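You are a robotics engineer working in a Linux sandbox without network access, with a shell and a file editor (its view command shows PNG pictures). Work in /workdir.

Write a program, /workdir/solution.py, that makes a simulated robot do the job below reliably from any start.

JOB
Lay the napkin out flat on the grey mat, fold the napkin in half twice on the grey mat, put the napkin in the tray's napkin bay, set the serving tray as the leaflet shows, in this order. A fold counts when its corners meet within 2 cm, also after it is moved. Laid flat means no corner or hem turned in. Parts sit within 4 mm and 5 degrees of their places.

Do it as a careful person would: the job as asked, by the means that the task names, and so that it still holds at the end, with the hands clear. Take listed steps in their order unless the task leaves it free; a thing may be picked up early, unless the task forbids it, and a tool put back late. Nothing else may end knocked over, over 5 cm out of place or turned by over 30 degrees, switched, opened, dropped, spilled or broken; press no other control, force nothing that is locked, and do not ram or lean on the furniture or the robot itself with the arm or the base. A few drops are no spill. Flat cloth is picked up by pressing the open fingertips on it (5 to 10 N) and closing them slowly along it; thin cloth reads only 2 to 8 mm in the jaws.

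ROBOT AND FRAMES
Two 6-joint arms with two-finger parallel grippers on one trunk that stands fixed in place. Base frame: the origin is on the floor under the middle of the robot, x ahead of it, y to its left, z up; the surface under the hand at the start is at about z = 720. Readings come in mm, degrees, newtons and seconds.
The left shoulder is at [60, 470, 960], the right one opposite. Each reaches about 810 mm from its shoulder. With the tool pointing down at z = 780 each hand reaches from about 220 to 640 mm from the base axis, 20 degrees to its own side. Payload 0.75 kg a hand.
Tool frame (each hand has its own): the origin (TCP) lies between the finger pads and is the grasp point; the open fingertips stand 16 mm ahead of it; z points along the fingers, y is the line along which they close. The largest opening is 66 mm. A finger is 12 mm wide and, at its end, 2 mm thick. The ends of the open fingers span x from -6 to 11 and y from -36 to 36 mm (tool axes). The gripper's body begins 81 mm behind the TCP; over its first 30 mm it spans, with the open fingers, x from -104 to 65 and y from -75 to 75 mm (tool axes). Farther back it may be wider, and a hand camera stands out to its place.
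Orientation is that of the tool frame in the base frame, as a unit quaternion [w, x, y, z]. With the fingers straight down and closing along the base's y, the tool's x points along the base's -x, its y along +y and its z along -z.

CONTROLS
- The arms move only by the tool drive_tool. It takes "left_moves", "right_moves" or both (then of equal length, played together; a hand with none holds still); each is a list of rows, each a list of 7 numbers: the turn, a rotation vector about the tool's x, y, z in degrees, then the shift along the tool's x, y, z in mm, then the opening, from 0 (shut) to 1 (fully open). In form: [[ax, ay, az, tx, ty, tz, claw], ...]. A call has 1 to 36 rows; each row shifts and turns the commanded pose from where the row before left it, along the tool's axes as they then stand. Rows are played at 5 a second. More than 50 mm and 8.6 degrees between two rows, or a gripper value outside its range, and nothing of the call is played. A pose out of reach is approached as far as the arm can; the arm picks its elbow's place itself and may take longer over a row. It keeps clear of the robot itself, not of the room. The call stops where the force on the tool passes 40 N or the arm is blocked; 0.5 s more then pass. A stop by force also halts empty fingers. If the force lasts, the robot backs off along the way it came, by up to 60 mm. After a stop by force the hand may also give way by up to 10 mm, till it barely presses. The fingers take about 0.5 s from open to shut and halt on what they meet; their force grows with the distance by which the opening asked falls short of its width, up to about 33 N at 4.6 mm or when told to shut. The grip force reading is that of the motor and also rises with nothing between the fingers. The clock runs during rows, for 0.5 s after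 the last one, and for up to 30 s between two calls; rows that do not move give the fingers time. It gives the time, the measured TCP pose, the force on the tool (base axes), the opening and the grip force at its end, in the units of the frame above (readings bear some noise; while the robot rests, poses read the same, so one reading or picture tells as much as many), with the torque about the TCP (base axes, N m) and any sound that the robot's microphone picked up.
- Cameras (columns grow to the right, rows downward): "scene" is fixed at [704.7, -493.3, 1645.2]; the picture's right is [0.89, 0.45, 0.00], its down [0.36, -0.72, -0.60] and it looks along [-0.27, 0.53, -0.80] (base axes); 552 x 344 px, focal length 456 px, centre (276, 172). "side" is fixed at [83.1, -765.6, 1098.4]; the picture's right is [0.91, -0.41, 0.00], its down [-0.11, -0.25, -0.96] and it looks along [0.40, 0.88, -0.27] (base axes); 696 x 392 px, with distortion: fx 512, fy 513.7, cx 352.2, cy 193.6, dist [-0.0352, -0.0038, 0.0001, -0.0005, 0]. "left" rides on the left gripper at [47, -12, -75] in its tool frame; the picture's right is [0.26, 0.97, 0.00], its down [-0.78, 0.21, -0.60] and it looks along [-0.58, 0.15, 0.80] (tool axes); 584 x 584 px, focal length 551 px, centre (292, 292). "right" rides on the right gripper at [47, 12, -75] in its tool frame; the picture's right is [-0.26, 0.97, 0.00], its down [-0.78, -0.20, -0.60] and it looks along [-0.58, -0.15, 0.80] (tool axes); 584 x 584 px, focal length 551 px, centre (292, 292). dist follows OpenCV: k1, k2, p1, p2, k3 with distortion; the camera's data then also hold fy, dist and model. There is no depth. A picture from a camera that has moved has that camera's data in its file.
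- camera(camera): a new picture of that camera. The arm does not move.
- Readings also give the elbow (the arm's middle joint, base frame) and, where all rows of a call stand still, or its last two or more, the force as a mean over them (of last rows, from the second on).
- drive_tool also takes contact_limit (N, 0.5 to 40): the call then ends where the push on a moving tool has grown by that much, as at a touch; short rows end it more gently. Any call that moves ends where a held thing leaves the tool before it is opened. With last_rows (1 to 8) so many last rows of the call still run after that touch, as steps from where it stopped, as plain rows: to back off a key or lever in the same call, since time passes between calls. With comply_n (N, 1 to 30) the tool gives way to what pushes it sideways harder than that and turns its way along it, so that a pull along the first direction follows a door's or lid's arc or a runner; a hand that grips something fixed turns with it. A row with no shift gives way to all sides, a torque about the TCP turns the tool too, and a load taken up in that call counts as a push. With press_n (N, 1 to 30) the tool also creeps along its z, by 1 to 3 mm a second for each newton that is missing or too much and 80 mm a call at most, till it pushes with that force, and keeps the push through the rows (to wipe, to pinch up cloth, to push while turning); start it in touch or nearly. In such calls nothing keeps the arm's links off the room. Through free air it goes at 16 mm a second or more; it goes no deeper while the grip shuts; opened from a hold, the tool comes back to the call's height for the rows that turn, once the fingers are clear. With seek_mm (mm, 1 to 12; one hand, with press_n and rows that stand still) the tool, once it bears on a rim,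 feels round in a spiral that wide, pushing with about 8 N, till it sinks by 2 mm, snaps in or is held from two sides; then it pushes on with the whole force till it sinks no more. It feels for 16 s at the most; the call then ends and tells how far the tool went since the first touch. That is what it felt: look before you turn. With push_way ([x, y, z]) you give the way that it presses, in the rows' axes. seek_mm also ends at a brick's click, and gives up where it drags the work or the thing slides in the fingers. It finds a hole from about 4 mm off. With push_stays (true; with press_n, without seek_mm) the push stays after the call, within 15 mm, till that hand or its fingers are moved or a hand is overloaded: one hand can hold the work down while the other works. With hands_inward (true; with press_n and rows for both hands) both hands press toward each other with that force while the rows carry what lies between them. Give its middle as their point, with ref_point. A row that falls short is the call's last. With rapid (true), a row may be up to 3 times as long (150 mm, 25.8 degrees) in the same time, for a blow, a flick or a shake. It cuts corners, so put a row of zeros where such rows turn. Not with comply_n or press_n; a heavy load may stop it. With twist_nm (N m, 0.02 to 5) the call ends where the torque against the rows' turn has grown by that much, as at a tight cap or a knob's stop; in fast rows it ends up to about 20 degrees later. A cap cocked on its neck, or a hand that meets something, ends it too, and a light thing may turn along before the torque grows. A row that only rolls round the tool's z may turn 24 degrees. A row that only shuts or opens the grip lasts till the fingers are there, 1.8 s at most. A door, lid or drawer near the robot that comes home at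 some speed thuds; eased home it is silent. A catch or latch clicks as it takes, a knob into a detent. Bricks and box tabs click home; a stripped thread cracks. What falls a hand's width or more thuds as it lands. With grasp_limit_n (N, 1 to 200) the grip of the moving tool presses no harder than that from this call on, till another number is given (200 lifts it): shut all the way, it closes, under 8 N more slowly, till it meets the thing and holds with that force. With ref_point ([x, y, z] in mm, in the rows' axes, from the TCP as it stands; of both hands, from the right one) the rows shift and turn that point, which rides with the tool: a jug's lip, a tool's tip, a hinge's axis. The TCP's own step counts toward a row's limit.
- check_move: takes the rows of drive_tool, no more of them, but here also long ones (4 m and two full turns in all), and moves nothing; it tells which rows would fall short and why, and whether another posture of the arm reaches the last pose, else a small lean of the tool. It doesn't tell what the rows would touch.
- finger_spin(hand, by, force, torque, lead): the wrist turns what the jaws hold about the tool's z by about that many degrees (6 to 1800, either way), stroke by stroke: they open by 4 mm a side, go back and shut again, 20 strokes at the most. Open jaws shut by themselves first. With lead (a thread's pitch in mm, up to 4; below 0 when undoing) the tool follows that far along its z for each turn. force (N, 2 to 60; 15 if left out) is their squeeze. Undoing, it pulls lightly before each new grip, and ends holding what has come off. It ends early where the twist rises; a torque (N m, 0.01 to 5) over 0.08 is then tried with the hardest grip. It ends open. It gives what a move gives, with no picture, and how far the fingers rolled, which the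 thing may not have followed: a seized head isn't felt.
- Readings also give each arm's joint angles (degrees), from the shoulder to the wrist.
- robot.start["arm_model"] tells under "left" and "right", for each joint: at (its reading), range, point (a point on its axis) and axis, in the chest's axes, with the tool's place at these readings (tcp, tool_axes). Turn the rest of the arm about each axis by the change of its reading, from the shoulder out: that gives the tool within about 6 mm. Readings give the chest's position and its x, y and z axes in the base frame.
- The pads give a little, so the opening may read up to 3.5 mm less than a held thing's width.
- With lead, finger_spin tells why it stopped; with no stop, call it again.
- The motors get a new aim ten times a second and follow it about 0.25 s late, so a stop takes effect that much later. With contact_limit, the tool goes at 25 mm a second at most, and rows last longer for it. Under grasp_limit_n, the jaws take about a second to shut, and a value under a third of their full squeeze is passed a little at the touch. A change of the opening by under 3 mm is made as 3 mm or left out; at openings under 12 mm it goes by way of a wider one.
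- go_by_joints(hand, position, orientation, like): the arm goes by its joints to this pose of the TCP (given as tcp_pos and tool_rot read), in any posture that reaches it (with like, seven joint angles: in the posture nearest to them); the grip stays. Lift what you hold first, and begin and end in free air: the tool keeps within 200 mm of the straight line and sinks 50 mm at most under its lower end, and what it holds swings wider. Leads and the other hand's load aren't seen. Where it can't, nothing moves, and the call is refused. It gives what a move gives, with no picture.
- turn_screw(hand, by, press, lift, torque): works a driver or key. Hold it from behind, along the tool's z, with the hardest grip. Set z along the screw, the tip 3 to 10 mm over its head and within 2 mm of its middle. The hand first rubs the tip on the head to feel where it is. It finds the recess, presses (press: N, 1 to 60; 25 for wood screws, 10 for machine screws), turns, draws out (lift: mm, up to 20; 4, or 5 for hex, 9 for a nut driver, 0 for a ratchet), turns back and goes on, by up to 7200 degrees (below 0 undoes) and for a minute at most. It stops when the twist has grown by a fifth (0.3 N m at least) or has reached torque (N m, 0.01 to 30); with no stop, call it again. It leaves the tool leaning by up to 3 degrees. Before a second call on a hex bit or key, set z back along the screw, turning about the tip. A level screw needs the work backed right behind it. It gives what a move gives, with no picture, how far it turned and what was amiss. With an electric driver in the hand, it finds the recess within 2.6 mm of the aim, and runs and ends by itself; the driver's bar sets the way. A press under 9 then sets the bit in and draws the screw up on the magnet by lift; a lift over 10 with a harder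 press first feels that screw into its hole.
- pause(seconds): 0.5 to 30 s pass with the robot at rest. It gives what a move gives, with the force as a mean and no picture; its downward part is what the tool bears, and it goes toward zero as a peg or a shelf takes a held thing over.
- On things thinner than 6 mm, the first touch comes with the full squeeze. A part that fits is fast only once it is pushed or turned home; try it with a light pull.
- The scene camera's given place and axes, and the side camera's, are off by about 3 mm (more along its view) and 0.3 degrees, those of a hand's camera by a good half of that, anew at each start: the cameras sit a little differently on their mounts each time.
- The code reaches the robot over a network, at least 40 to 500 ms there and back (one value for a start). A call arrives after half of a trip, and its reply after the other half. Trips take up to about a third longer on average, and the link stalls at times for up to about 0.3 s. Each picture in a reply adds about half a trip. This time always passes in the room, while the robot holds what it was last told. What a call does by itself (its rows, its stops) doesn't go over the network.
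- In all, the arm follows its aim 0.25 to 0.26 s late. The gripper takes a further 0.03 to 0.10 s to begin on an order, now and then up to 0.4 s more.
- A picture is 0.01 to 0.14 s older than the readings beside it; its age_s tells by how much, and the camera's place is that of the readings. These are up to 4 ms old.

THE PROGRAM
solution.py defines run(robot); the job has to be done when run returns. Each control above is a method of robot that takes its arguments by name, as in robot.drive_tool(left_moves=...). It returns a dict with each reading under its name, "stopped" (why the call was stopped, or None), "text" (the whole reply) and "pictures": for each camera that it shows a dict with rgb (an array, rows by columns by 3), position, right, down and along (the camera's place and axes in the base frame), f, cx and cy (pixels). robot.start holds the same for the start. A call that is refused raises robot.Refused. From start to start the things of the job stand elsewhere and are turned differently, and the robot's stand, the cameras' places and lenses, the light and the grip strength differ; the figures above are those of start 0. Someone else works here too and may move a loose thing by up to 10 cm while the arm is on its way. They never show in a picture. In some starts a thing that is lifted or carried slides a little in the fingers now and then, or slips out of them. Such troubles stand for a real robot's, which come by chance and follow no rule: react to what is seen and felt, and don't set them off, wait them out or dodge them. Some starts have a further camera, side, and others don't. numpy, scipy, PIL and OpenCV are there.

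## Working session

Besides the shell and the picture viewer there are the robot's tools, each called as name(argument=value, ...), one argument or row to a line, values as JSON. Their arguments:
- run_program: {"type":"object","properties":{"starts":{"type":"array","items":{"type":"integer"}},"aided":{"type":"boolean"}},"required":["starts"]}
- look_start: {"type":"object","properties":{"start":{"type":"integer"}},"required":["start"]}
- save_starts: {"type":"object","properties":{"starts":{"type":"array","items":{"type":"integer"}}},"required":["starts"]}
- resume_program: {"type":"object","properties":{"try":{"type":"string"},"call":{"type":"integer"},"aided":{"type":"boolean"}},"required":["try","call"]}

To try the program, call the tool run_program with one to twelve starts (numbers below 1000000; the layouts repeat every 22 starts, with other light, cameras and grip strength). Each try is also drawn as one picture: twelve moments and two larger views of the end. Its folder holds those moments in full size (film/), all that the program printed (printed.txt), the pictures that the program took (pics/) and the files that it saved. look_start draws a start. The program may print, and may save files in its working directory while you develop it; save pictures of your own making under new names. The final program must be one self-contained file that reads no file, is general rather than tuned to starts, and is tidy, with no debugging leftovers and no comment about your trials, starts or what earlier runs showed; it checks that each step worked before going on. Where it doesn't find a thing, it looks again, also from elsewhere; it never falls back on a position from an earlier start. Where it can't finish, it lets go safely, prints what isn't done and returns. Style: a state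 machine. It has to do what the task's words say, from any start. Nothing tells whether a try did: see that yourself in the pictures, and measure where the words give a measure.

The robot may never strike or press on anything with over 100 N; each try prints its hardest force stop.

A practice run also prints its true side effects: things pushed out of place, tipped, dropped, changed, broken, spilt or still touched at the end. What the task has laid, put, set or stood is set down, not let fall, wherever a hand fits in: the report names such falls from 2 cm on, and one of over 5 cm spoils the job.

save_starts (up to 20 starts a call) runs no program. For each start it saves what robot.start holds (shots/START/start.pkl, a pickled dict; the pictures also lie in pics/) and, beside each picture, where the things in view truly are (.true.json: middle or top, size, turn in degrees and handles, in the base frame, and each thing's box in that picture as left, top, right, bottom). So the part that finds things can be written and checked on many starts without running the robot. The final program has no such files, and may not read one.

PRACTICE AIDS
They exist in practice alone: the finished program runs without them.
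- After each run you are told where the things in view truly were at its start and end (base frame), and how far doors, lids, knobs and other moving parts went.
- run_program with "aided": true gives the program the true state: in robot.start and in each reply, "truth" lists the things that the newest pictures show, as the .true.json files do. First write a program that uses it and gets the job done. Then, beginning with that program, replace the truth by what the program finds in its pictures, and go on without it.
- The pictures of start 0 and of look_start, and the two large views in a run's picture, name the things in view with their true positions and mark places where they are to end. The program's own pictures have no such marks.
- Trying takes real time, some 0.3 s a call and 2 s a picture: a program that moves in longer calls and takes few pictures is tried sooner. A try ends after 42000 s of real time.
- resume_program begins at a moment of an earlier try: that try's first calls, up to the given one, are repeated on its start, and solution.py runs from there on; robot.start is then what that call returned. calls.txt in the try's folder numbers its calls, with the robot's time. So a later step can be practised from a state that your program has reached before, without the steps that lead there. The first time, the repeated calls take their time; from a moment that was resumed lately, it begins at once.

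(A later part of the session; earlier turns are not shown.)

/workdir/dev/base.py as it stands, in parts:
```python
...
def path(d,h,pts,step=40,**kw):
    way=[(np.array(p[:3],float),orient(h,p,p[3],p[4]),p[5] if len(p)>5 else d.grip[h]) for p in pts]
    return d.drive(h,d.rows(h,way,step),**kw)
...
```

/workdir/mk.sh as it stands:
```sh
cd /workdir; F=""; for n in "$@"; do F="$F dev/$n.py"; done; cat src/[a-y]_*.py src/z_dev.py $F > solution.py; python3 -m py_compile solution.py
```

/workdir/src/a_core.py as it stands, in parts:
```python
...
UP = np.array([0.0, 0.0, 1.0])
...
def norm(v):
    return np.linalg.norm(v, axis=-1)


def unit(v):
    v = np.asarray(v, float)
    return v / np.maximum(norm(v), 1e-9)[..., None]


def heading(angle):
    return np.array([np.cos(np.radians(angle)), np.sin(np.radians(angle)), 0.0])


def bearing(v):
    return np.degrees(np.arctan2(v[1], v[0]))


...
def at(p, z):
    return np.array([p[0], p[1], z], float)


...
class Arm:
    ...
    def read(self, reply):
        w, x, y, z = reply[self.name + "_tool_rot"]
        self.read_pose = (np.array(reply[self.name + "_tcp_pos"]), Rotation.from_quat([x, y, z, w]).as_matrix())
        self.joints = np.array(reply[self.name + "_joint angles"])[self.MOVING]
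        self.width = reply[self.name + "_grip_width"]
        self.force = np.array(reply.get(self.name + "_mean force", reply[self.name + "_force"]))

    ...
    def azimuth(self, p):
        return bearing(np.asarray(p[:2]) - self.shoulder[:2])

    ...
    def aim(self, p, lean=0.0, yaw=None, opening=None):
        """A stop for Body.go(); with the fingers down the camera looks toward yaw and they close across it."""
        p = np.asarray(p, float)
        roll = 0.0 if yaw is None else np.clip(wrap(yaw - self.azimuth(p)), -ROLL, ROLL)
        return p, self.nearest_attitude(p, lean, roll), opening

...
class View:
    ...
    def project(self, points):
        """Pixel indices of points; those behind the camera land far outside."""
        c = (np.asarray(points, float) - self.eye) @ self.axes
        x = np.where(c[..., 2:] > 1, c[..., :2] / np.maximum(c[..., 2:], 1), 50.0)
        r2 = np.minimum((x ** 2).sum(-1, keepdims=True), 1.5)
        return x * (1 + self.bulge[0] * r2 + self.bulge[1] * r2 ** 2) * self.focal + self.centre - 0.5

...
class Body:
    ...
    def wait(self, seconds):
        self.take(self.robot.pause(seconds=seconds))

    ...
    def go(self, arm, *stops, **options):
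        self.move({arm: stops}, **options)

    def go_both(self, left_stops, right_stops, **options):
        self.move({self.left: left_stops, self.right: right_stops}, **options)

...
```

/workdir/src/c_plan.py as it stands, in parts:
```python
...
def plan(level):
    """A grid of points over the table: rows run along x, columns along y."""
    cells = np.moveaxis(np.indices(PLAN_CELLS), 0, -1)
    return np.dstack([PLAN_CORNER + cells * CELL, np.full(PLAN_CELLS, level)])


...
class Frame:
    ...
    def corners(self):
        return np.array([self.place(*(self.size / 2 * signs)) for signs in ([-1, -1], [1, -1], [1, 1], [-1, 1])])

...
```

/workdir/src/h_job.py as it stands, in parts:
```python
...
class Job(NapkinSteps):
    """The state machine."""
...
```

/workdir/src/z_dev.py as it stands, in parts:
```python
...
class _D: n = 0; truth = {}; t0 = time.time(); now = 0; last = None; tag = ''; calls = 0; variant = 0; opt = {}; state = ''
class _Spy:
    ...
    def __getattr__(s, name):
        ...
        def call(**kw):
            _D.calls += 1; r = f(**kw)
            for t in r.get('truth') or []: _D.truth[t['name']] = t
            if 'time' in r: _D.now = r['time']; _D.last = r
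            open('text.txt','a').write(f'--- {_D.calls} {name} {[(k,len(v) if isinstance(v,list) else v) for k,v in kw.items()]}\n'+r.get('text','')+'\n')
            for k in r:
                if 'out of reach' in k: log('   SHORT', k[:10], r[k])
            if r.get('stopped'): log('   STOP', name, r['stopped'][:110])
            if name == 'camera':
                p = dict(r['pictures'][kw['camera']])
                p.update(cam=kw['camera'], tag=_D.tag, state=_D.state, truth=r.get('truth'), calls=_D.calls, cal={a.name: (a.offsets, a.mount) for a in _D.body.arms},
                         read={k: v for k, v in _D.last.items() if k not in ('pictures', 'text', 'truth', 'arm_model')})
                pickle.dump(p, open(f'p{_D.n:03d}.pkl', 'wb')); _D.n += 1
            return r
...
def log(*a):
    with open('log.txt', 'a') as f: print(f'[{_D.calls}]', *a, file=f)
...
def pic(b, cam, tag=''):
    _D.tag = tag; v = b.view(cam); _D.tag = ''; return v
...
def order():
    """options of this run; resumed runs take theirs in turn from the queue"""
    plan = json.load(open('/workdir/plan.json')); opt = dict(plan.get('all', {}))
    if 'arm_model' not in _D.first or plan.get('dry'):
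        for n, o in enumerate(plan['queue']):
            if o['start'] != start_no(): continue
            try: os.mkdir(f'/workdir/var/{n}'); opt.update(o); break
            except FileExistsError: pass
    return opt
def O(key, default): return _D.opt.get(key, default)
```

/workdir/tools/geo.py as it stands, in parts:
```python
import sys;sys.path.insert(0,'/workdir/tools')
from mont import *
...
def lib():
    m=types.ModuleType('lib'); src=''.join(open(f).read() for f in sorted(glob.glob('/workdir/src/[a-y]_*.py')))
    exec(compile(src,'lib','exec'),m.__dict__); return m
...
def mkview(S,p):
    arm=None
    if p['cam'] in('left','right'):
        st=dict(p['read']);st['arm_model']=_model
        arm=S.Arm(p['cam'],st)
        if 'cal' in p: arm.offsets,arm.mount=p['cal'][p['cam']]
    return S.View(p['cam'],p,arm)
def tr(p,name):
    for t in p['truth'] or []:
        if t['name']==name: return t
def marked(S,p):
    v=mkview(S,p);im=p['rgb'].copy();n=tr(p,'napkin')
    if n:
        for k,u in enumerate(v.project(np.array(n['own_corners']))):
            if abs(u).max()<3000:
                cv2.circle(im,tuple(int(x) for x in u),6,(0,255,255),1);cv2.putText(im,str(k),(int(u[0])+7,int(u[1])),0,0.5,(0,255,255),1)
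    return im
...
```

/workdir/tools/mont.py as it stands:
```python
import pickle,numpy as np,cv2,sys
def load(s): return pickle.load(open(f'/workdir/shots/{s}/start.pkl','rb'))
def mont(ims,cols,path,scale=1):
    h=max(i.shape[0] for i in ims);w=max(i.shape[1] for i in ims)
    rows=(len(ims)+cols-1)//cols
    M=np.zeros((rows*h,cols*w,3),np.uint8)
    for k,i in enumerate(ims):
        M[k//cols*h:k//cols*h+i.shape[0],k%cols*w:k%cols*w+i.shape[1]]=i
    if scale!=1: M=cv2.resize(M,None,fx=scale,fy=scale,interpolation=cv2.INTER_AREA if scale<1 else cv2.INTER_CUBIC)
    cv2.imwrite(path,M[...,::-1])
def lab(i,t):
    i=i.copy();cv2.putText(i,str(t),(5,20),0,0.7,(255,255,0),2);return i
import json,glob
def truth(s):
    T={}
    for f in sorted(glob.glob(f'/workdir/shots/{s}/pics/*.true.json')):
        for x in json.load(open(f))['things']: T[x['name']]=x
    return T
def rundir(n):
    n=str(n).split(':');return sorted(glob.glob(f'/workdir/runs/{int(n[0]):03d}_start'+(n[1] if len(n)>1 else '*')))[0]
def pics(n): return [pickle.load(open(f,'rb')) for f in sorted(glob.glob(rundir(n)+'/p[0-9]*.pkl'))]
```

View /workdir/view/m.png

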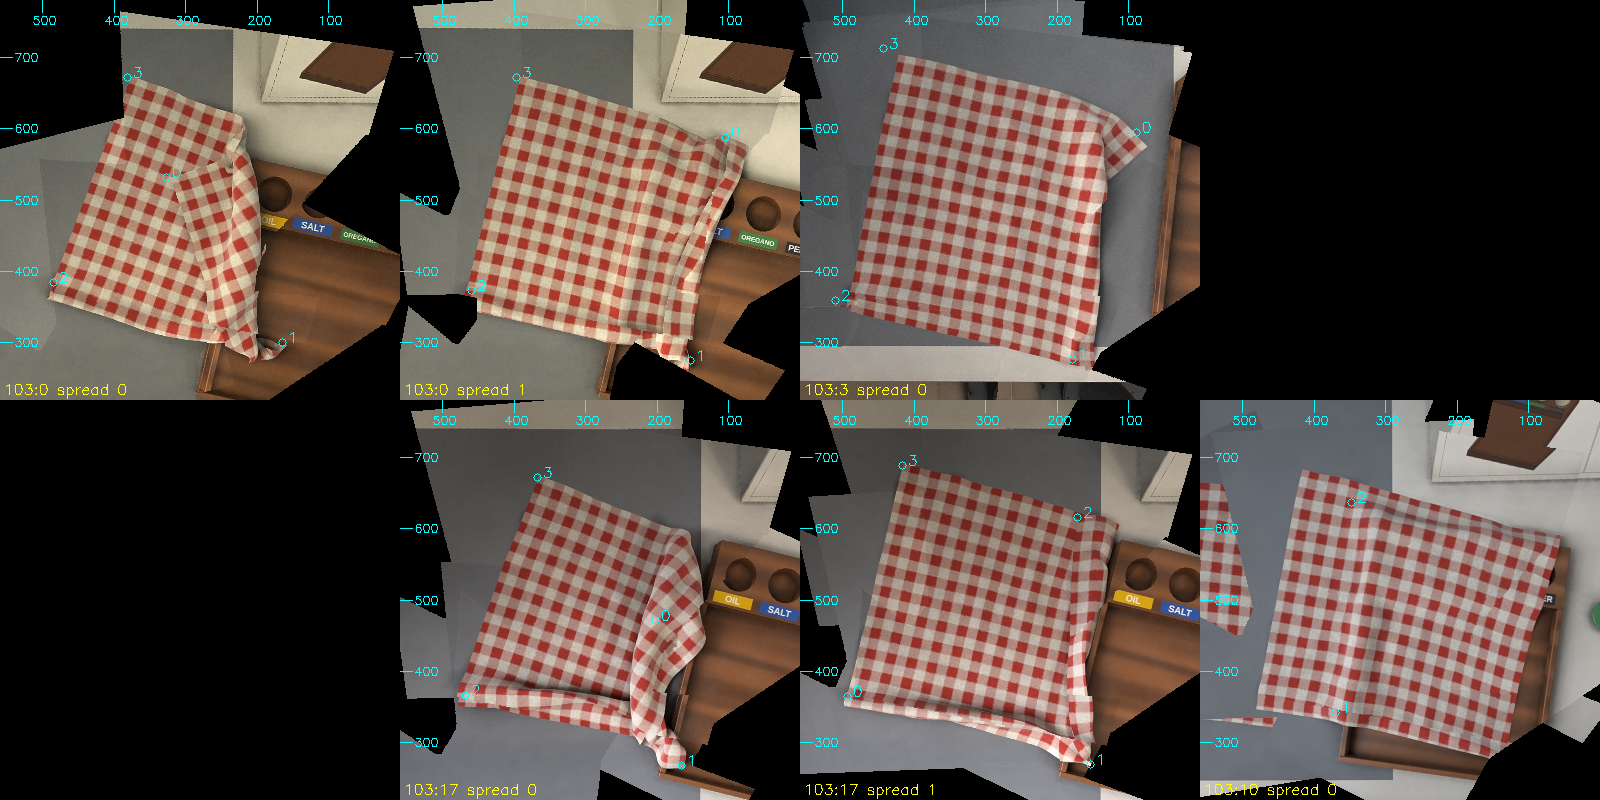

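```bash
cd /workdir; cat > tools/sc.py <<'E'
"""sc.py "[(run,tag,k),...]" N "(centre)" width cols : fixed camera crops round a 3D point"""
import sys;sys.path.insert(0,'/workdir/tools')
from geo import *
S=lib();N=int(sys.argv[2]);C=np.array(eval(sys.argv[3]),float);W=float(sys.argv[4]);ims=[]
for r,tag,k in eval(sys.argv[1]):
    Q=[p for p in pics(r) if p['tag']==tag]
    if k>=len(Q): ims.append(np.zeros((N,N,3),np.uint8));continue
    p=Q[k];v=mkview(S,p);c=v.project(C);w=W*v.focal[0]/np.linalg.norm(C-v.eye);s=N/w
    im=cv2.warpAffine(p['rgb'],np.array([[s,0,N/2-s*c[0]],[0,s,N/2-s*c[1]]]),(N,N),flags=cv2.INTER_CUBIC);n=tr(p,'napkin')
    for j,q in enumerate(v.project(np.array(n['own_corners'])) if n else []):
        q=((q-c)*s+N/2).astype(int);cv2.circle(im,tuple(map(int,q)),3,(0,255,255),1);cv2.putText(im,str(j),(int(q[0])+4,int(q[1])),0,0.45,(0,255,255),1)
    cv2.putText(im,f"{r} {tag} {k}",(3,N-6),0,0.5,(255,255,0),1);ims.append(im)
mont(ims,int(sys.argv[5]),'/workdir/view/m.png')
E
python3 tools/sc.py "[('103:%d'%s,'curtain',k) for s,k in ((0,0),(0,1),(3,0),(3,1),(5,0),(5,1),(10,0),(17,0),(17,1))]" 340 "(690,230,980)" 560 5; grep -h -A12 '^--- 10[0-3] ' runs/103_start3/text.txt | grep -e '^---' -e 'left_force' -e 'left_tcp' -e 'left_mean' | head -20; grep -h -A12 '^--- \(98\|99\|10[0-1]\) ' runs/103_start5/text.txt | grep -e '^---' -e 'left_force' -e 'left_tcp' -e 'left_mean' | head -20
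```

```text
--- 100 drive_tool [('left_moves', 1)]
left_tcp_pos: [519.2, 431.1, 736.5]
left_force: [-1.8, -0.4, 10.6]
--- 101 drive_tool [('left_moves', 7)]
left_tcp_pos: [524.4, 437.3, 736.6]
left_force: [-8.9, 1.0, 11.2]
--- 102 drive_tool [('left_moves', 2)]
left_tcp_pos: [521.2, 433.4, 785.4]
left_force: [8.6, -0.6, -5.1]
--- 103 drive_tool [('left_moves', 17)]
left_tcp_pos: [461.0, 315.2, 996.2]
left_force: [-10.4, 3.2, -3.1]
--- 98 drive_tool [('left_moves', 1)]
left_tcp_pos: [514.4, 435.6, 737.6]
left_force: [-3.6, 1.4, 9.5]
--- 99 drive_tool [('left_moves', 17)]
left_tcp_pos: [534.3, 676.0, 737.8]
left_force: [-7.0, -5.6, 12.9]
--- 100 drive_tool [('left_moves', 2)]
left_tcp_pos: [529.6, 670.9, 781.4]
left_force: [9.8, 4.8, -4.6]
--- 101 drive_tool [('left_moves', 15)]
left_tcp_pos: [482.0, 526.6, 987.5]
left_force: [-1.9, 0.2, -3.9]
```

View /workdir/view/m.png

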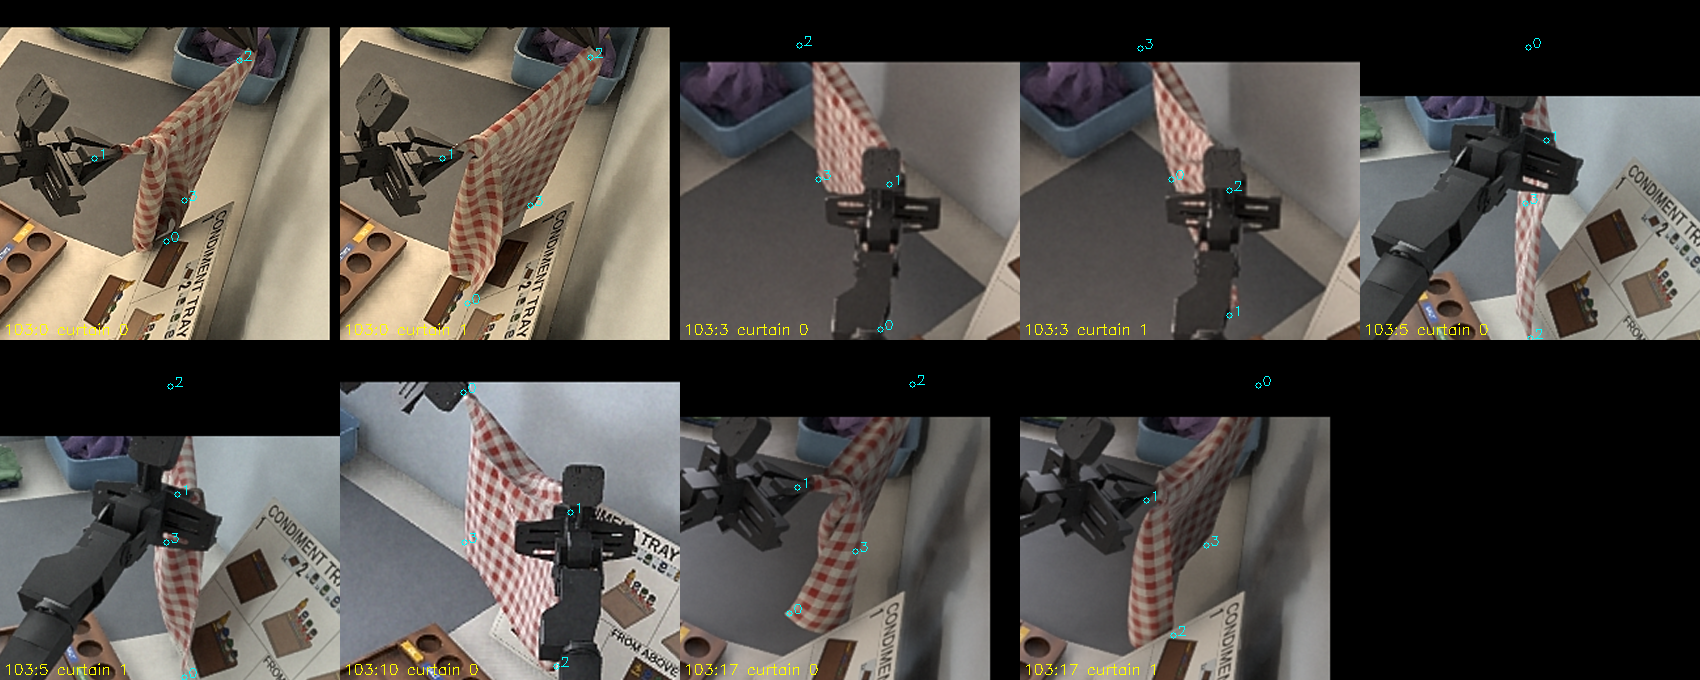

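```bash
cd /workdir; ls runs/103_start{0,3,10,17}/s*lay_flat.pkl; cat > dev/x1.py <<'E'
def cur(job, tag):
    pic(job.body, 'scene', tag); c = corners(); r, l = job.right.tips, job.left.tips
    u = unit(at(l - r, 0)); M = np.array([u, np.cross(u, UP), UP]); low = c[np.argsort(c[:, 2])[:2]]
    kr = np.argmin(norm(c - r)); kl = np.argmin(norm(c - l)); a = (2 * kr - kl) % 4; b = (2 * kl - kr) % 4
    log(tag, 'Rc', (M @ (c[kr] - r)).round(), 'Lc', (M @ (c[kl] - r)).round(), 'A', (M @ (c[a] - r)).round(), 'B', (M @ (c[b] - r)).round(), job.right.width, job.left.width)
def x1(self):
    body, left, right = self.body, self.left, self.right
    far = np.array([480.0, 60.0, 1170.0]); across = heading(80)
    def pair(p, lean, roll): return (left.aim(p + across * 340, 0, bearing(-across)), right.aim(p, lean, right.azimuth(p) + roll))
    high = pair(far, 70, 0)
    body.go_both([left.aim((520, 450, 1080), 0, -100), high[0]], [right.aim((480, 120, 1100), 70), high[1]], speed=170)
    body.wait(1.0); cur(self, 'r0')
    for roll in O('rolls', (80, 160, 80, 0, -80, -160)):
        body.go(right, pair(far, 70, roll)[1]); body.wait(1.0); cur(self, f'r{roll}')
Job.x1 = x1
E
cat > tools/q.py <<'E'
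"""q.py BEGIN "[(run,start,state,k,{opts}),...]" {all} : write plan.json and list the resume calls"""
import sys,glob,json,os,shutil
Q=[]
for r,s,st,k,*o in eval(sys.argv[2]):
    f=sorted(glob.glob(f'/workdir/runs/{r:03d}_start{s}/s[0-9]*_{st}.pkl'))[k]; Q.append(dict(start=s,state=f,**({'begin':sys.argv[1]} if sys.argv[1]!='-' else {}),**(o[0] if o else {})))
    print(f'{r:03d}_start{s}',int(os.path.basename(f)[1:5]))
json.dump(dict(all=eval(sys.argv[3]) if len(sys.argv)>3 else {'troubles':0},queue=Q),open('/workdir/plan.json','w')); shutil.rmtree('/workdir/var'); os.mkdir('/workdir/var')
E
sh mk.sh main x1; python3 tools/q.py x1 "[(103,0,'lay_flat',0),(103,17,'lay_flat',0),(103,3,'lay_flat',0),(103,10,'lay_flat',0)]"
```

```text
runs/103_start0/s0101_lay_flat.pkl
runs/103_start0/s0182_lay_flat.pkl
runs/103_start10/s0079_lay_flat.pkl
runs/103_start17/s0077_lay_flat.pkl
runs/103_start17/s0160_lay_flat.pkl
runs/103_start3/s0079_lay_flat.pkl
runs/103_start3/s0229_lay_flat.pkl
103_start0 101
103_start17 77
103_start3 79
103_start10 79
```

resume_program(
  try="103_start0",
  call=101,
  aided=true,
)

```text
start 0: the program ran to its end; ended at 504 s after 168 calls; force stops 0; side effects: none; picture: runs/104_start0/film.png
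truly, at the start (base frame, mm): napkin middle [333.0, 119.0, 747.0], its own corners [[267.0, 235.0, 727.0], [263.0, 62.0, 727.0], [325.0, 111.0, 797.0], [442.0, 194.0, 727.0]], 21% lying open; grey mat top [468.0, 520.0, 720.0], turned -90.0 degrees; serving tray middle [363.0, 120.0, 730.0], turned -102.0 degrees; oil cruet middle [547.0, -129.0, 767.0], turned -163.0 degrees; yellow stopper middle [545.0, -200.0, 733.0], turned -137.0 degrees; salt pot middle [290.0, -90.0, 743.0], turned 93.0 degrees; blue lid middle [442.0, -228.0, 732.0], turned -61.0 degrees; oregano pot middle [417.0, -126.0, 743.0], turned -5.0 degrees; green lid middle [299.0, -188.0, 732.0], turned -81.0 degrees; pepper pot middle [219.0, -120.0, 743.0], turned 157.0 degrees; black lid middle [228.0, -198.0, 732.0], turned -110.0 degrees; caper jar middle [393.0, -375.0, 753.0], turned -90.0 degrees; olive oil tin middle [262.0, -375.0, 740.0], turned 0.0 degrees; sea salt box middle [483.0, -370.0, 740.0], turned -86.0 degrees; tray leaflet middle [732.0, -8.0, 853.0], turned -90.0 degrees
truly, at the end (base frame, mm): napkin middle [440.0, 500.0, 723.0], its own corners [[343.0, 664.0, 721.0], [611.0, 697.0, 721.0], [621.0, 322.0, 721.0], [283.0, 340.0, 721.0]], 85% lying open; grey mat top [468.0, 520.0, 720.0], turned -90.0 degrees; tray's napkin bay top [324.0, 128.0, 726.0], turned -102.0 degrees; serving tray middle [363.0, 120.0, 730.0], turned -102.0 degrees; oil cruet middle [547.0, -129.0, 767.0], turned -163.0 degrees; yellow stopper middle [545.0, -200.0, 733.0], turned -137.0 degrees; salt pot middle [290.0, -90.0, 743.0], turned 93.0 degrees; blue lid middle [442.0, -228.0, 732.0], turned -61.0 degrees; oregano pot middle [417.0, -126.0, 743.0], turned -5.0 degrees;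 green lid middle [299.0, -188.0, 732.0], turned -81.0 degrees; pepper pot middle [219.0, -120.0, 743.0], turned 157.0 degrees; black lid middle [228.0, -198.0, 732.0], turned -110.0 degrees; folded t-shirt middle [371.0, 949.0, 751.0], turned -89.0 degrees; folded t-shirt middle [368.0, 952.0, 730.0], turned -91.0 degrees; olive oil tin middle [262.0, -375.0, 740.0], turned 0.0 degrees; caper jar middle [393.0, -375.0, 753.0], turned -90.0 degrees
truly, parts that move: brown carton left bottom flap turns from 90 (shut) to 0 (open) degrees: 0 at the start, 0 to 0 on the way, 0 at the end; brown carton left wall turns from 90 (shut) to 0 (open) degrees: 2 at the start, 2 to 2 on the way, 2 at the end; brown carton left top flap turns from 90 (shut) to 0 (open) degrees: 0 at the start, 0 to 0 on the way, 0 at the end
spread: the napkin does not lie flat
```

resume_program(
  try="103_start17",
  call=77,
  aided=true,
)

```text
start 17: the program ran to its end; ended at 459 s after 156 calls; force stops 0; side effects: none; picture: runs/105_start17/film.png
truly, at the start (base frame, mm): napkin middle [353.0, 30.0, 747.0], its own corners [[290.0, 147.0, 727.0], [281.0, -25.0, 727.0], [345.0, 21.0, 797.0], [464.0, 101.0, 727.0]], 21% lying open; grey mat top [468.0, 420.0, 720.0], turned -90.0 degrees; tray's napkin bay top [344.0, 39.0, 726.0], turned -104.0 degrees; serving tray middle [383.0, 30.0, 730.0], turned -104.0 degrees; oil cruet middle [512.0, -187.0, 767.0], turned -7.0 degrees; yellow stopper middle [425.0, -185.0, 733.0], turned -169.0 degrees; salt pot middle [311.0, -214.0, 743.0], turned 176.0 degrees; blue lid middle [394.0, -286.0, 732.0], turned 86.0 degrees; oregano pot middle [536.0, -288.0, 743.0], turned -164.0 degrees; green lid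 middle [312.0, -302.0, 732.0], turned -73.0 degrees; pepper pot middle [222.0, -200.0, 743.0], turned -65.0 degrees; black lid middle [244.0, -303.0, 732.0], turned 99.0 degrees; caper jar middle [393.0, -475.0, 753.0], turned -90.0 degrees; olive oil tin middle [262.0, -475.0, 740.0], turned 0.0 degrees; sea salt box middle [483.0, -470.0, 740.0], turned -86.0 degrees; tray leaflet middle [730.0, -124.0, 853.0], turned -90.0 degrees
truly, at the end (base frame, mm): napkin middle [442.0, 284.0, 726.0], its own corners [[393.0, 481.0, 721.0], [664.0, 401.0, 721.0], [572.0, 232.0, 722.0], [278.0, 150.0, 727.0]], 69% lying open; grey mat top [468.0, 420.0, 720.0], turned -90.0 degrees; tray's napkin bay top [344.0, 39.0, 726.0], turned -104.0 degrees; serving tray middle [383.0, 30.0, 730.0], turned -104.0 degrees; oil cruet middle [512.0, -187.0, 767.0], turned -7.0 degrees; yellow stopper middle [425.0, -185.0, 733.0], turned -169.0 degrees; salt pot middle [311.0, -214.0, 743.0], turned 176.0 degrees; blue lid middle [394.0, -286.0, 732.0], turned 86.0 degrees; oregano pot middle [536.0, -288.0, 743.0], turned -164.0 degrees; green lid middle [312.0, -302.0, 732.0], turned -73.0 degrees; pepper pot middle [222.0, -200.0, 743.0], turned -65.0 degrees; black lid middle [244.0, -303.0, 732.0], turned 99.0 degrees; olive oil tin middle [262.0, -475.0, 740.0], turned 0.0 degrees; caper jar middle [393.0, -475.0, 753.0], turned -90.0 degrees; sea salt box middle [483.0, -470.0, 740.0], turned -86.0 degrees
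truly, parts that move: brown carton left wall turns from 90 (shut) to 0 (open) degrees: 2 at the start, 2 to 2 on the way, 2 at the end
spread: the napkin does not lie open
```

resume_program(
  try="103_start3",
  call=79,
  aided=true,
)

```text
start 3: the program ran to its end; ended at 641 s after 269 calls; force stops 0; side effects: none; picture: runs/106_start3/film.png
truly, at the start (base frame, mm): napkin middle [459.0, -83.0, 747.0], its own corners [[380.0, 24.0, 727.0], [396.0, -148.0, 727.0], [452.0, -93.0, 797.0], [559.0, 3.0, 727.0]], 21% lying open; grey mat top [568.0, 320.0, 720.0], turned -90.0 degrees; tray's napkin bay top [449.0, -75.0, 726.0], turned -96.0 degrees; serving tray middle [489.0, -79.0, 730.0], turned -96.0 degrees; oil cruet middle [654.0, -321.0, 767.0], turned 137.0 degrees; yellow stopper middle [579.0, -370.0, 733.0], turned 22.0 degrees; salt pot middle [600.0, -454.0, 743.0], turned -26.0 degrees; blue lid middle [311.0, -444.0, 732.0], turned -86.0 degrees; oregano pot middle [478.0, -413.0, 743.0], turned -38.0 degrees; green lid middle [394.0, -305.0, 732.0], turned 136.0 degrees; pepper pot middle [315.0, -332.0, 743.0], turned -85.0 degrees; black lid middle [547.0, -304.0, 732.0], turned 19.0 degrees; olive oil tin middle [362.0, -575.0, 740.0], turned 0.0 degrees; caper jar middle [493.0, -575.0, 753.0], turned -90.0 degrees; sea salt box middle [583.0, -570.0, 740.0], turned -86.0 degrees
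truly, at the end (base frame, mm): napkin middle [443.0, 282.0, 724.0], its own corners [[390.0, 472.0, 721.0], [246.0, 177.0, 748.0], [578.0, 237.0, 722.0], [662.0, 397.0, 722.0]], 69% lying open; grey mat top [568.0, 320.0, 720.0], turned -90.0 degrees; tray's napkin bay top [449.0, -75.0, 726.0], turned -96.0 degrees; serving tray middle [489.0, -79.0, 730.0], turned -96.0 degrees; oil cruet middle [654.0, -321.0, 767.0], turned 137.0 degrees; yellow stopper middle [579.0, -370.0, 733.0], turned 22.0 degrees; salt pot middle [600.0, -454.0, 743.0], turned -26.0 degrees; blue lid middle [311.0, -444.0, 732.0], turned -86.0 degrees; oregano pot middle [478.0, -413.0, 743.0], turned -38.0 degrees; green lid middle [394.0, -305.0, 732.0], turned 136.0 degrees; pepper pot middle [315.0, -332.0, 743.0], turned -85.0 degrees; black lid middle [547.0, -304.0, 732.0], turned 19.0 degrees; olive oil tin middle [362.0, -575.0, 740.0], turned 0.0 degrees; folded t-shirt middle [471.0, 749.0, 751.0], turned -89.0 degrees; folded t-shirt middle [468.0, 753.0, 730.0], turned -91.0 degrees
truly, parts that move: brown carton left wall turns from 90 (shut) to 0 (open) degrees: 2 at the start, 2 to 2 on the way, 2 at the end
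spread: the napkin does not lie open
```

```bash
cd /workdir; for d in runs/10[456]_*; do echo $d; grep -v -e options -e == $d/log.txt | cut -c1-200; done
```

```text
runs/104_start0
[33]    seen NAP [[411, 422, 721], [422, 143, 727], [374, 371, 721], [664, 534, 721]] open 0.51 top 776.0
[33]    views 4 share 0.49 size [246.8 458.2] yaw -26.4 at [496.1 350.7]
[40]    pinch [490.  318.  723.8] tips [ 1.6  1.1 -0.1] w 2.3 F [ 0.1 -0.1 11.6]
[48]    hang NAP [[323, 113, 1289], [321, 53, 1200], [301, 153, 1257], [374, 105, 1179]] open 0.09 top 1436.0
[48]    grip [ 308.5  134.1 1403.7] tip [ 370.5  100.1 1184.7] True
[54]    closed right [ 369.3  105.9 1194.3] lean 155.5 side 0.5 yaw 62.1 w 1.5 F [-4.6 -8.6  1. ]
[64]    hang NAP [[311, 62, 1077], [371, 126, 925], [373, -4, 1102], [336, 27, 1407]] open 0.14 top 1430.0
[64]    grip [ 335.8   33.5 1411. ] tip [369.8 131.5 928. ] False
[64]    section [362.1 100.9 988. ] [-48.9  13.1   0. ] grip [318.1 112.7 988. ] yaw -15
[70]    closed left [319.  111.2 987.8] lean 63.0 side 51.6 yaw -15.2 w 1.5 F [-1.8  5.1  1.6]
[73] hung NAP [[300, 347, 736], [407, 606, 980], [321, 392, 828], [261, 132, 1043]] open 0.21 top 1056.0
[78]    seen NAP [[300, 334, 722], [653, 456, 721], [404, 325, 731], [409, 64, 904]] open 0.46 top 917.0
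[78]    views 1 share 0.38 size [304.6 263.8] yaw 19.4 at [485.8 258.6]
[78]    corner [298.7 332.  721. ] cut 13 apart 329 held -70 -64
[84]    pinch [332.9 331.8 722.9] tips [ 2.6 -0.8 -0.1] w 1.9 F [-1.8  1.4  8.2]
[88] curtain NAP [[739, 393, 1112], [752, 399, 804], [660, 57, 835], [612, 51, 1127]] open 0.1 top 1145.0
[90] laid NAP [[402, 487, 738], [680, 413, 721], [558, 60, 721], [291, 157, 809]] open 0.77 top 809.0
[101]    seen NAP [[398, 470, 721], [679, 413, 721], [558, 61, 721], [259, 162, 727]] open 0.8 top 756.0
[101]    views 4 share 0.82 size [342.2 380.4] yaw -19.0 at [474.6 278.6]
[116]    seen NAP [[346, 633, 721], [600, 678, 721], [622, 304, 721], [282, 312, 721]] open 0.84 top 747.0
[116]    views 4 share 0.86 size [344.5 382.2] yaw 3.1 at [446.5 475.3]
[131]    seen NAP [[344, 655, 721], [609, 692, 721], [622, 317, 721], [283, 332, 721]] open 0.85 top 747.0
[131]    views 4 share 0.87 size [344.1 382.2] yaw 1.6 at [450.5 492.2]
[146]    seen NAP [[343, 658, 721], [610, 695, 721], [622, 320, 721], [283, 335, 721]] open 0.85 top 747.0
[146]    views 4 share 0.87 size [345.1 382. ] yaw 1.5 at [451.3 495.2]
[161]    seen NAP [[343, 664, 721], [613, 697, 721], [621, 322, 721], [283, 340, 721]] open 0.85 top 747.0
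[161]    views 4 share 0.87 size [344.8 381.1] yaw 1.1 at [452.3 499. ]
[168] !! spread the napkin does not lie flat
runs/105_start17
[33]    seen NAP [[376, 347, 721], [389, 67, 727], [298, 288, 721], [622, 469, 721]] open 0.53 top 769.0
[33]    views 4 share 0.49 size [396.1 276.2] yaw 31.4 at [516.  254.2]
[40]    pinch [456. 248. 722.] tips [-0. -1.  0.] w 2.4 F [-5.1  2.4 10.3]
[48]    hang NAP [[324, 153, 1288], [326, 55, 1209], [302, 137, 1246], [323, 85, 1174]] open 0.08 top 1439.0
[48]    grip [ 309.   133.9 1403.8] tip [ 327.    75.9 1176.8] True
[54]    closed right [ 332.4   82.7 1188.4] lean 154.0 side 0.7 yaw 64.4 w 1.7 F [ 3.5  7.5 -1.6]
[64]    hang NAP [[307, 51, 1079], [378, 84, 960], [338, 15, 1134], [328, 32, 1402]] open 0.13 top 1428.0
[64]    grip [ 334.5   38.2 1409.5] tip [376.5  88.2 962.5] True
[71]    hang NAP [[287, -118, 1064], [362, -80, 944], [329, -155, 1120], [311, -139, 1393]] open 0.13 top 1413.0
[71]    grip [ 318.7 -130.4 1399.3] tip [ 368.7 -120.4  940.3] True
[78]    hang NAP [[287, -111, 1226], [367, -105, 1106], [308, -157, 1278], [306, -141, 1542]] open 0.12 top 1572.0
[78]    grip [ 313.5 -136.1 1549.4] tip [ 367.5 -106.1 1110.4] True
[86]    closed left [ 367.4 -103.8 1124.1] lean 155.6 side -5.3 yaw -66.0 w 1.7 F [-5.4  9.6  2.9]
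[96]    hang NAP [[341, 183, 1075], [302, 146, 1401], [335, 192, 1097], [355, 62, 927]] open 0.13 top 1428.0
[96]    grip [ 313.   131.4 1405.8] tip [367.   69.4 930.8] False
[103]    hang NAP [[308, 190, 1247], [299, 150, 1556], [299, 186, 1252], [377, 90, 1099]] open 0.13 top 1587.0
[103]    grip [ 307.9  138.4 1565.9] tip [ 369.9   80.4 1110.9] True
[109]    closed right [ 371.4   82.1 1122.2] lean 155.4 side 2.1 yaw 62.4 w 1.6 F [-4.9 -9.   2. ]
[119]    hang NAP [[301, 57, 1069], [370, 102, 935], [355, 8, 1112], [329, 24, 1390]] open 0.14 top 1430.0
[119]    grip [ 337.2   34.1 1408.1] tip [375.2 104.1 937.1] True
[119]    section [369.5  93.1 997.1] [53.7  0.   0. ] grip [320.8  93.1 997.1] yaw 0
[125]    closed left [321.   91.7 995.4] lean 46.3 side 66.9 yaw 0.3 w 1.4 F [-1.2  5.2  1.6]
[128] hung NAP [[289, 338, 729], [410, 584, 975], [332, 367, 817], [255, 122, 1026]] open 0.22 top 1054.0
[133]    seen NAP [[293, 309, 721], [646, 434, 721], [394, 298, 722], [397, 55, 889]] open 0.42 top 917.0
[133]    views 1 share 0.34 size [312.5 242.5] yaw 21.4 at [485.1 256.6]
[133]    corner [296.2 310.  721. ] cut 12 apart 310 held -68 -62
[139]    pinch [330.3 310.6 721.7] tips [-0.5  1.2  0. ] w 1.7 F [ 0.1  0.2 15.1]
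[143] curtain NAP [[743, 388, 1112], [752, 376, 803], [680, 216, 859], [603, 47, 1117]] open 0.11 top 1150.0
[145] laid NAP [[403, 484, 735], [663, 401, 721], [572, 232, 721], [292, 139, 791]] open 0.64 top 801.0
[156]    seen NAP [[393, 481, 721], [664, 401, 721], [572, 232, 722], [278, 150, 727]] open 0.69 top 764.0
[156]    views 4 share 0.7 size [342.4 350. ] yaw -16.5 at [463.4 280. ]
[156] !! spread the napkin does not lie open
runs/106_start3
[33]    seen NAP [[511, 311, 721], [407, 16, 740], [319, 295, 721], [617, 455, 721]] open 0.53 top 755.0
[33]    views 4 share 0.49 size [383.  295.2] yaw 28.8 at [508.8 228.8]
[40]    pinch [468. 248. 721.] tips [ 1.4  4.  -0.1] w 2.2 F [-0.8  0.7 11.7]
[48]    hang NAP [[325, 100, 1364], [291, 84, 1190], [275, 150, 1245], [311, 84, 1215]] open 0.09 top 1431.0
[48]    grip [ 312.9  134.3 1404.7] tip [ 294.9   76.3 1185.7] True
[54]    closed right [ 297.8   76.3 1194.5] lean 155.3 side 1.9 yaw 67.9 w 2.0 F [-2.9 -5.7  0.9]
[64]    hang NAP [[339, 38, 1121], [336, 30, 1409], [352, 13, 1117], [402, 64, 954]] open 0.11 top 1429.0
[64]    grip [ 335.9   35.4 1411.8] tip [401.9  61.4 956.8] True
[71]    hang NAP [[321, -134, 1102], [318, -139, 1395], [330, -159, 1097], [389, -119, 933]] open 0.11 top 1411.0
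[71]    grip [ 318.3 -131.2 1400. ] tip [ 404.3 -133.2  929. ] True
[78]    hang NAP [[318, -130, 1275], [315, -143, 1557], [325, -157, 1271], [383, -128, 1112]] open 0.11 top 1582.0
[78]    grip [ 314.9 -138.2 1560.3] tip [ 384.9 -132.2 1113.3] True
[84]    closed left [ 382.4 -127.7 1122.5] lean 151.5 side -4.5 yaw -65.6 w 1.5 F [-6.7 11.7  2.7]
[85]    SHORT left hand  row 16 (row 16: the arm can't take that pose from this posture; short by 39.0 mm and 3.0 degrees)
[95]    hang NAP [[249, 127, 1073], [367, 81, 916], [353, 135, 1078], [314, 141, 1408]] open 0.14 top 1421.0
[95]    grip [ 316.7  136.  1411. ] tip [382.7  86.  908. ] False
[102]    hang NAP [[254, 110, 1257], [375, 102, 1102], [348, 146, 1259], [310, 148, 1579]] open 0.13 top 1596.0
[102]    grip [ 312.8  145.4 1581.5] tip [ 378.8   95.4 1102.5] True
[110]    closed right [ 377.9   92.8 1113.3] lean 153.4 side 3.4 yaw 62.9 w 1.8 F [ 4.4  7.1 -2.6]
[120]    hang NAP [[327, 30, 1103], [327, 32, 1392], [346, 15, 1114], [386, 90, 969]] open 0.13 top 1424.0
[120]    grip [ 332.9   43.6 1407.7] tip [386.9  93.6 968.7] True
[127]    hang NAP [[310, -145, 1087], [307, -136, 1382], [319, -159, 1101], [373, -83, 952]] open 0.13 top 1410.0
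[127]    grip [ 315.8 -122.1 1397.7] tip [373.8 -84.1 950.7] False
[134]    hang NAP [[305, -137, 1237], [306, -138, 1522], [320, -153, 1246], [372, -92, 1103]] open 0.13 top 1557.0
[134]    grip [ 311.  -127.  1538.7] tip [ 369.   -93.  1103.7] True
[140]    closed left [ 367.8  -87.7 1112.7] lean 156.1 side 0.2 yaw -61.0 w 1.8 F [-4.5  8.   2.7]
[150]    hang NAP [[282, 149, 1074], [358, 77, 928], [337, 105, 1090], [310, 144, 1402]] open 0.15 top 1426.0
[150]    grip [ 315.9  136.7 1411.3] tip [365.9  82.7 924.3] False
[157]    hang NAP [[273, 150, 1252], [358, 88, 1107], [330, 116, 1267], [308, 151, 1568]] open 0.15 top 1598.0
[157]    grip [ 311.2  146.6 1577. ] tip [ 357.2   80.6 1110. ] True
[165]    closed right [ 357.1   82.9 1115.5] lean 153.5 side 3.7 yaw 64.3 w 1.5 F [ 4.7  8.8 -2.8]
[175]    hang NAP [[356, -8, 1083], [332, 34, 1403], [355, 14, 1145], [369, 107, 970]] open 0.13 top 1433.0
[175]    grip [ 333.4   45.5 1406.6] tip [371.4 115.5 971.6] True
[182]    hang NAP [[323, -195, 1072], [313, -133, 1395], [328, -160, 1135], [361, -67, 954]] open 0.14 top 1423.0
[182]    grip [ 315.8 -121.8 1398.8] tip [369.8 -75.8 955.8] False
[189]    hang NAP [[327, -185, 1212], [310, -137, 1530], [325, -151, 1268], [366, -77, 1097]] open 0.13 top 1562.0
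[189]    grip [ 312.9 -126.9 1534. ] tip [ 362.9  -76.9 1099. ] True
[195]    closed left [ 363.6  -73.4 1108.7] lean 156.4 side 0.8 yaw -59.9 w 1.5 F [-4.3  8.2  3.1]
[205]    hang NAP [[311, 148, 1072], [348, 75, 928], [336, 111, 1091], [310, 146, 1402]] open 0.15 top 1427.0
[205]    grip [ 316.5  138.  1410.7] tip [350.5 116.  923.7] False
[212]    hang NAP [[306, 146, 1249], [354, 85, 1110], [332, 110, 1268], [307, 152, 1569]] open 0.15 top 1599.0
[212]    grip [ 311.6  148.3 1579. ] tip [ 353.6   86.3 1112. ] True
[220]    closed right [ 353.7   87.1 1121.7] lean 153.6 side 2.4 yaw 64.0 w 1.5 F [ 5.9 11.1 -2.7]
[230]    hang NAP [[360, 60, 1076], [330, 33, 1406], [349, 76, 1093], [382, 94, 930]] open 0.14 top 1432.0
[230]    grip [ 335.6   46.4 1407.3] tip [385.6 124.4 928.3] False
[230]    section [374.3  90.3 988.3] [-46.4  33.7   0. ] grip [331.9 121.1 988.3] yaw -36
[236]    closed left [334.5 120.1 987.4] lean 78.2 side 22.4 yaw -34.9 w 1.3 F [-2.1  4.2  1.6]
[237]    SHORT left hand  row 8 (row 8: the arm can't take that pose from this posture; short by 29.0 mm and 8.0 degrees)
[238]    SHORT left hand  row 1 (row 1: the arm can't take that pose from this posture; short by 5.0 mm and 2.0 degrees)
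[241] hung NAP [[298, 324, 743], [254, 129, 1050], [332, 373, 821], [395, 598, 975]] open 0.22 top 1067.0
[246]    seen NAP [[304, 288, 721], [400, 63, 911], [399, 298, 721], [636, 444, 723]] open 0.39 top 929.0
[246]    views 1 share 0.3 size [301.7 220.7] yaw 26.0 at [484.  254.9]
[246]    corner [300.4 288.2 721. ] cut 12 apart 294 held -66 -60
[252]    pinch [334.5 290.5 720.6] tips [-1.1 -0.1 -0. ] w 2.0 F [-2.7  2.  11.4]
[256] curtain NAP [[736, 389, 1111], [606, 49, 1134], [690, 243, 884], [763, 363, 806]] open 0.12 top 1158.0
[258] laid NAP [[403, 487, 739], [286, 158, 823], [578, 237, 722], [662, 397, 722]] open 0.63 top 823.0
[269]    seen NAP [[390, 472, 721], [246, 177, 748], [578, 237, 722], [662, 397, 722]] open 0.69 top 748.0
[269]    views 4 share 0.7 size [356.1 340.6] yaw -16.8 at [454.3 281.4]
[269] !! spread the napkin does not lie open
```

```bash
cd /workdir; ls runs | tail -4; head -3 runs/104_start0/log.txt; python3 - <<'E'
p='src/z_dev.py'; s=open(p).read()
s=s.replace("if 'arm_model' not in _D.first or plan.get('dry'):","if _D.first['time'] > 1:")
s=s.replace("            _D.calls += 1; r = f(**kw)\n","            if time.time() - _D.t0 > O('real', 2400): raise SystemError('out of real time')\n            _D.calls += 1; r = f(**kw)\n")
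s=s.replace("    return opt\n","        else: raise SystemError('no order')\n    return opt\n")
open(p,'w').write(s)
E
sed -n '/^def order/,$p' src/z_dev.py; sh mk.sh main x1; python3 tools/q.py x1 "[(103,0,'lay_flat',0),(103,17,'lay_flat',0),(103,3,'lay_flat',0),(103,10,'lay_flat',0)]" "{'troubles':0,'real':600}"
```

```text
103_start5
104_start0
105_start17
106_start3
[0] options {'troubles': 0}
[0] == survey t=0 real=0
[24] == lift_napkin t=225.7 real=46
def order():
    """options of this run; resumed runs take theirs in turn from the queue"""
    plan = json.load(open('/workdir/plan.json')); opt = dict(plan.get('all', {}))
    if _D.first['time'] > 1:
        for n, o in enumerate(plan['queue']):
            if o['start'] != start_no(): continue
            try: os.mkdir(f'/workdir/var/{n}'); opt.update(o); break
            except FileExistsError: pass
        else: raise SystemError('no order')
    return opt
def O(key, default): return _D.opt.get(key, default)
103_start0 101
103_start17 77
103_start3 79
103_start10 79
```

resume_program(
  try="103_start0",
  call=101,
  aided=true,
)

```text
start 0: the program ran to its end; ended at 229 s after 21 calls; force stops 0; side effects: table napkin is still touched; picture: runs/107_start0/film.png
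truly, at the start (base frame, mm): napkin middle [333.0, 119.0, 747.0], its own corners [[267.0, 235.0, 727.0], [263.0, 62.0, 727.0], [325.0, 111.0, 797.0], [442.0, 194.0, 727.0]], 21% lying open; grey mat top [468.0, 520.0, 720.0], turned -90.0 degrees; serving tray middle [363.0, 120.0, 730.0], turned -102.0 degrees; oil cruet middle [547.0, -129.0, 767.0], turned -163.0 degrees; yellow stopper middle [545.0, -200.0, 733.0], turned -137.0 degrees; salt pot middle [290.0, -90.0, 743.0], turned 93.0 degrees; blue lid middle [442.0, -228.0, 732.0], turned -61.0 degrees; oregano pot middle [417.0, -126.0, 743.0], turned -5.0 degrees; green lid middle [299.0, -188.0, 732.0], turned -81.0 degrees; pepper pot middle [219.0, -120.0, 743.0], turned 157.0 degrees; black lid middle [228.0, -198.0, 732.0], turned -110.0 degrees; caper jar middle [393.0, -375.0, 753.0], turned -90.0 degrees; olive oil tin middle [262.0, -375.0, 740.0], turned 0.0 degrees; sea salt box middle [483.0, -370.0, 740.0], turned -86.0 degrees; tray leaflet middle [732.0, -8.0, 853.0], turned -90.0 degrees
truly, at the end (base frame, mm): napkin middle [518.0, 242.0, 1011.0], its own corners [[565.0, 185.0, 859.0], [474.0, 62.0, 1164.0], [533.0, 407.0, 1128.0], [545.0, 423.0, 838.0]], 12% lying open; grey mat top [468.0, 520.0, 720.0], turned -90.0 degrees; tray's napkin bay top [324.0, 128.0, 726.0], turned -102.0 degrees; serving tray middle [363.0, 120.0, 730.0], turned -102.0 degrees; oil cruet middle [547.0, -129.0, 767.0], turned -163.0 degrees; yellow stopper middle [545.0, -200.0, 733.0], turned -137.0 degrees; salt pot middle [290.0, -90.0, 743.0], turned 93.0 degrees; blue lid middle [442.0, -228.0, 732.0], turned -61.0 degrees; oregano pot middle [417.0, -126.0, 743.0], turned -5.0 degrees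; green lid middle [299.0, -188.0, 732.0], turned -81.0 degrees; pepper pot middle [219.0, -120.0, 743.0], turned 157.0 degrees; black lid middle [228.0, -198.0, 732.0], turned -110.0 degrees; tray leaflet middle [732.0, -8.0, 853.0], turned -90.0 degrees
```

```bash
cd /workdir; for d in runs/107_*; do echo $d; grep -v -e options -e '== [a-df-z]' $d/log.txt | cut -c1-200; done
```

```text
runs/107_start0
[104] r0 Rc [-23. -13.   4.] Lc [328. -13. -21.] A [  55.   39. -252.] B [ 340.    6. -312.] 1.5 1.5
[107] r80 Rc [-22.  -5.   7.] Lc [329. -11. -20.] A [  71.   66. -228.] B [ 320.    2. -312.] 1.5 1.5
[110] r160 Rc [-17.  -6.  18.] Lc [330. -12. -20.] A [ 200.    2. -210.] B [ 308.    8. -313.] 1.5 1.5
[113] r80 Rc [-23.  -0.   5.] Lc [331. -11. -22.] A [ 207.    4. -214.] B [ 320.    6. -314.] 1.5 1.9
[116] r0 Rc [-18. -13.   6.] Lc [332. -12. -23.] A [ 216.   -1. -225.] B [ 334.    4. -315.] 1.5 1.9
[119] r-80 Rc [-18. -10.   8.] Lc [332. -11. -26.] A [ 205.   -2. -249.] B [ 348.    4. -317.] 1.5 1.9
[122] r-160 Rc [-17. -13.   9.] Lc [333. -10. -27.] A [ 116.   49. -298.] B [ 351.   -0. -317.] 1.5 1.9
[122] == end t=228.1 real=167
```

```bash
cd /workdir; python3 tools/sc.py "[('107',t,k) for t,k in (('r0',0),('r80',0),('r160',0),('r80',1),('r0',1),('r-80',0),('r-160',0))]" 400 "(520,170,1040)" 480 4
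```

```text
(no output)
```

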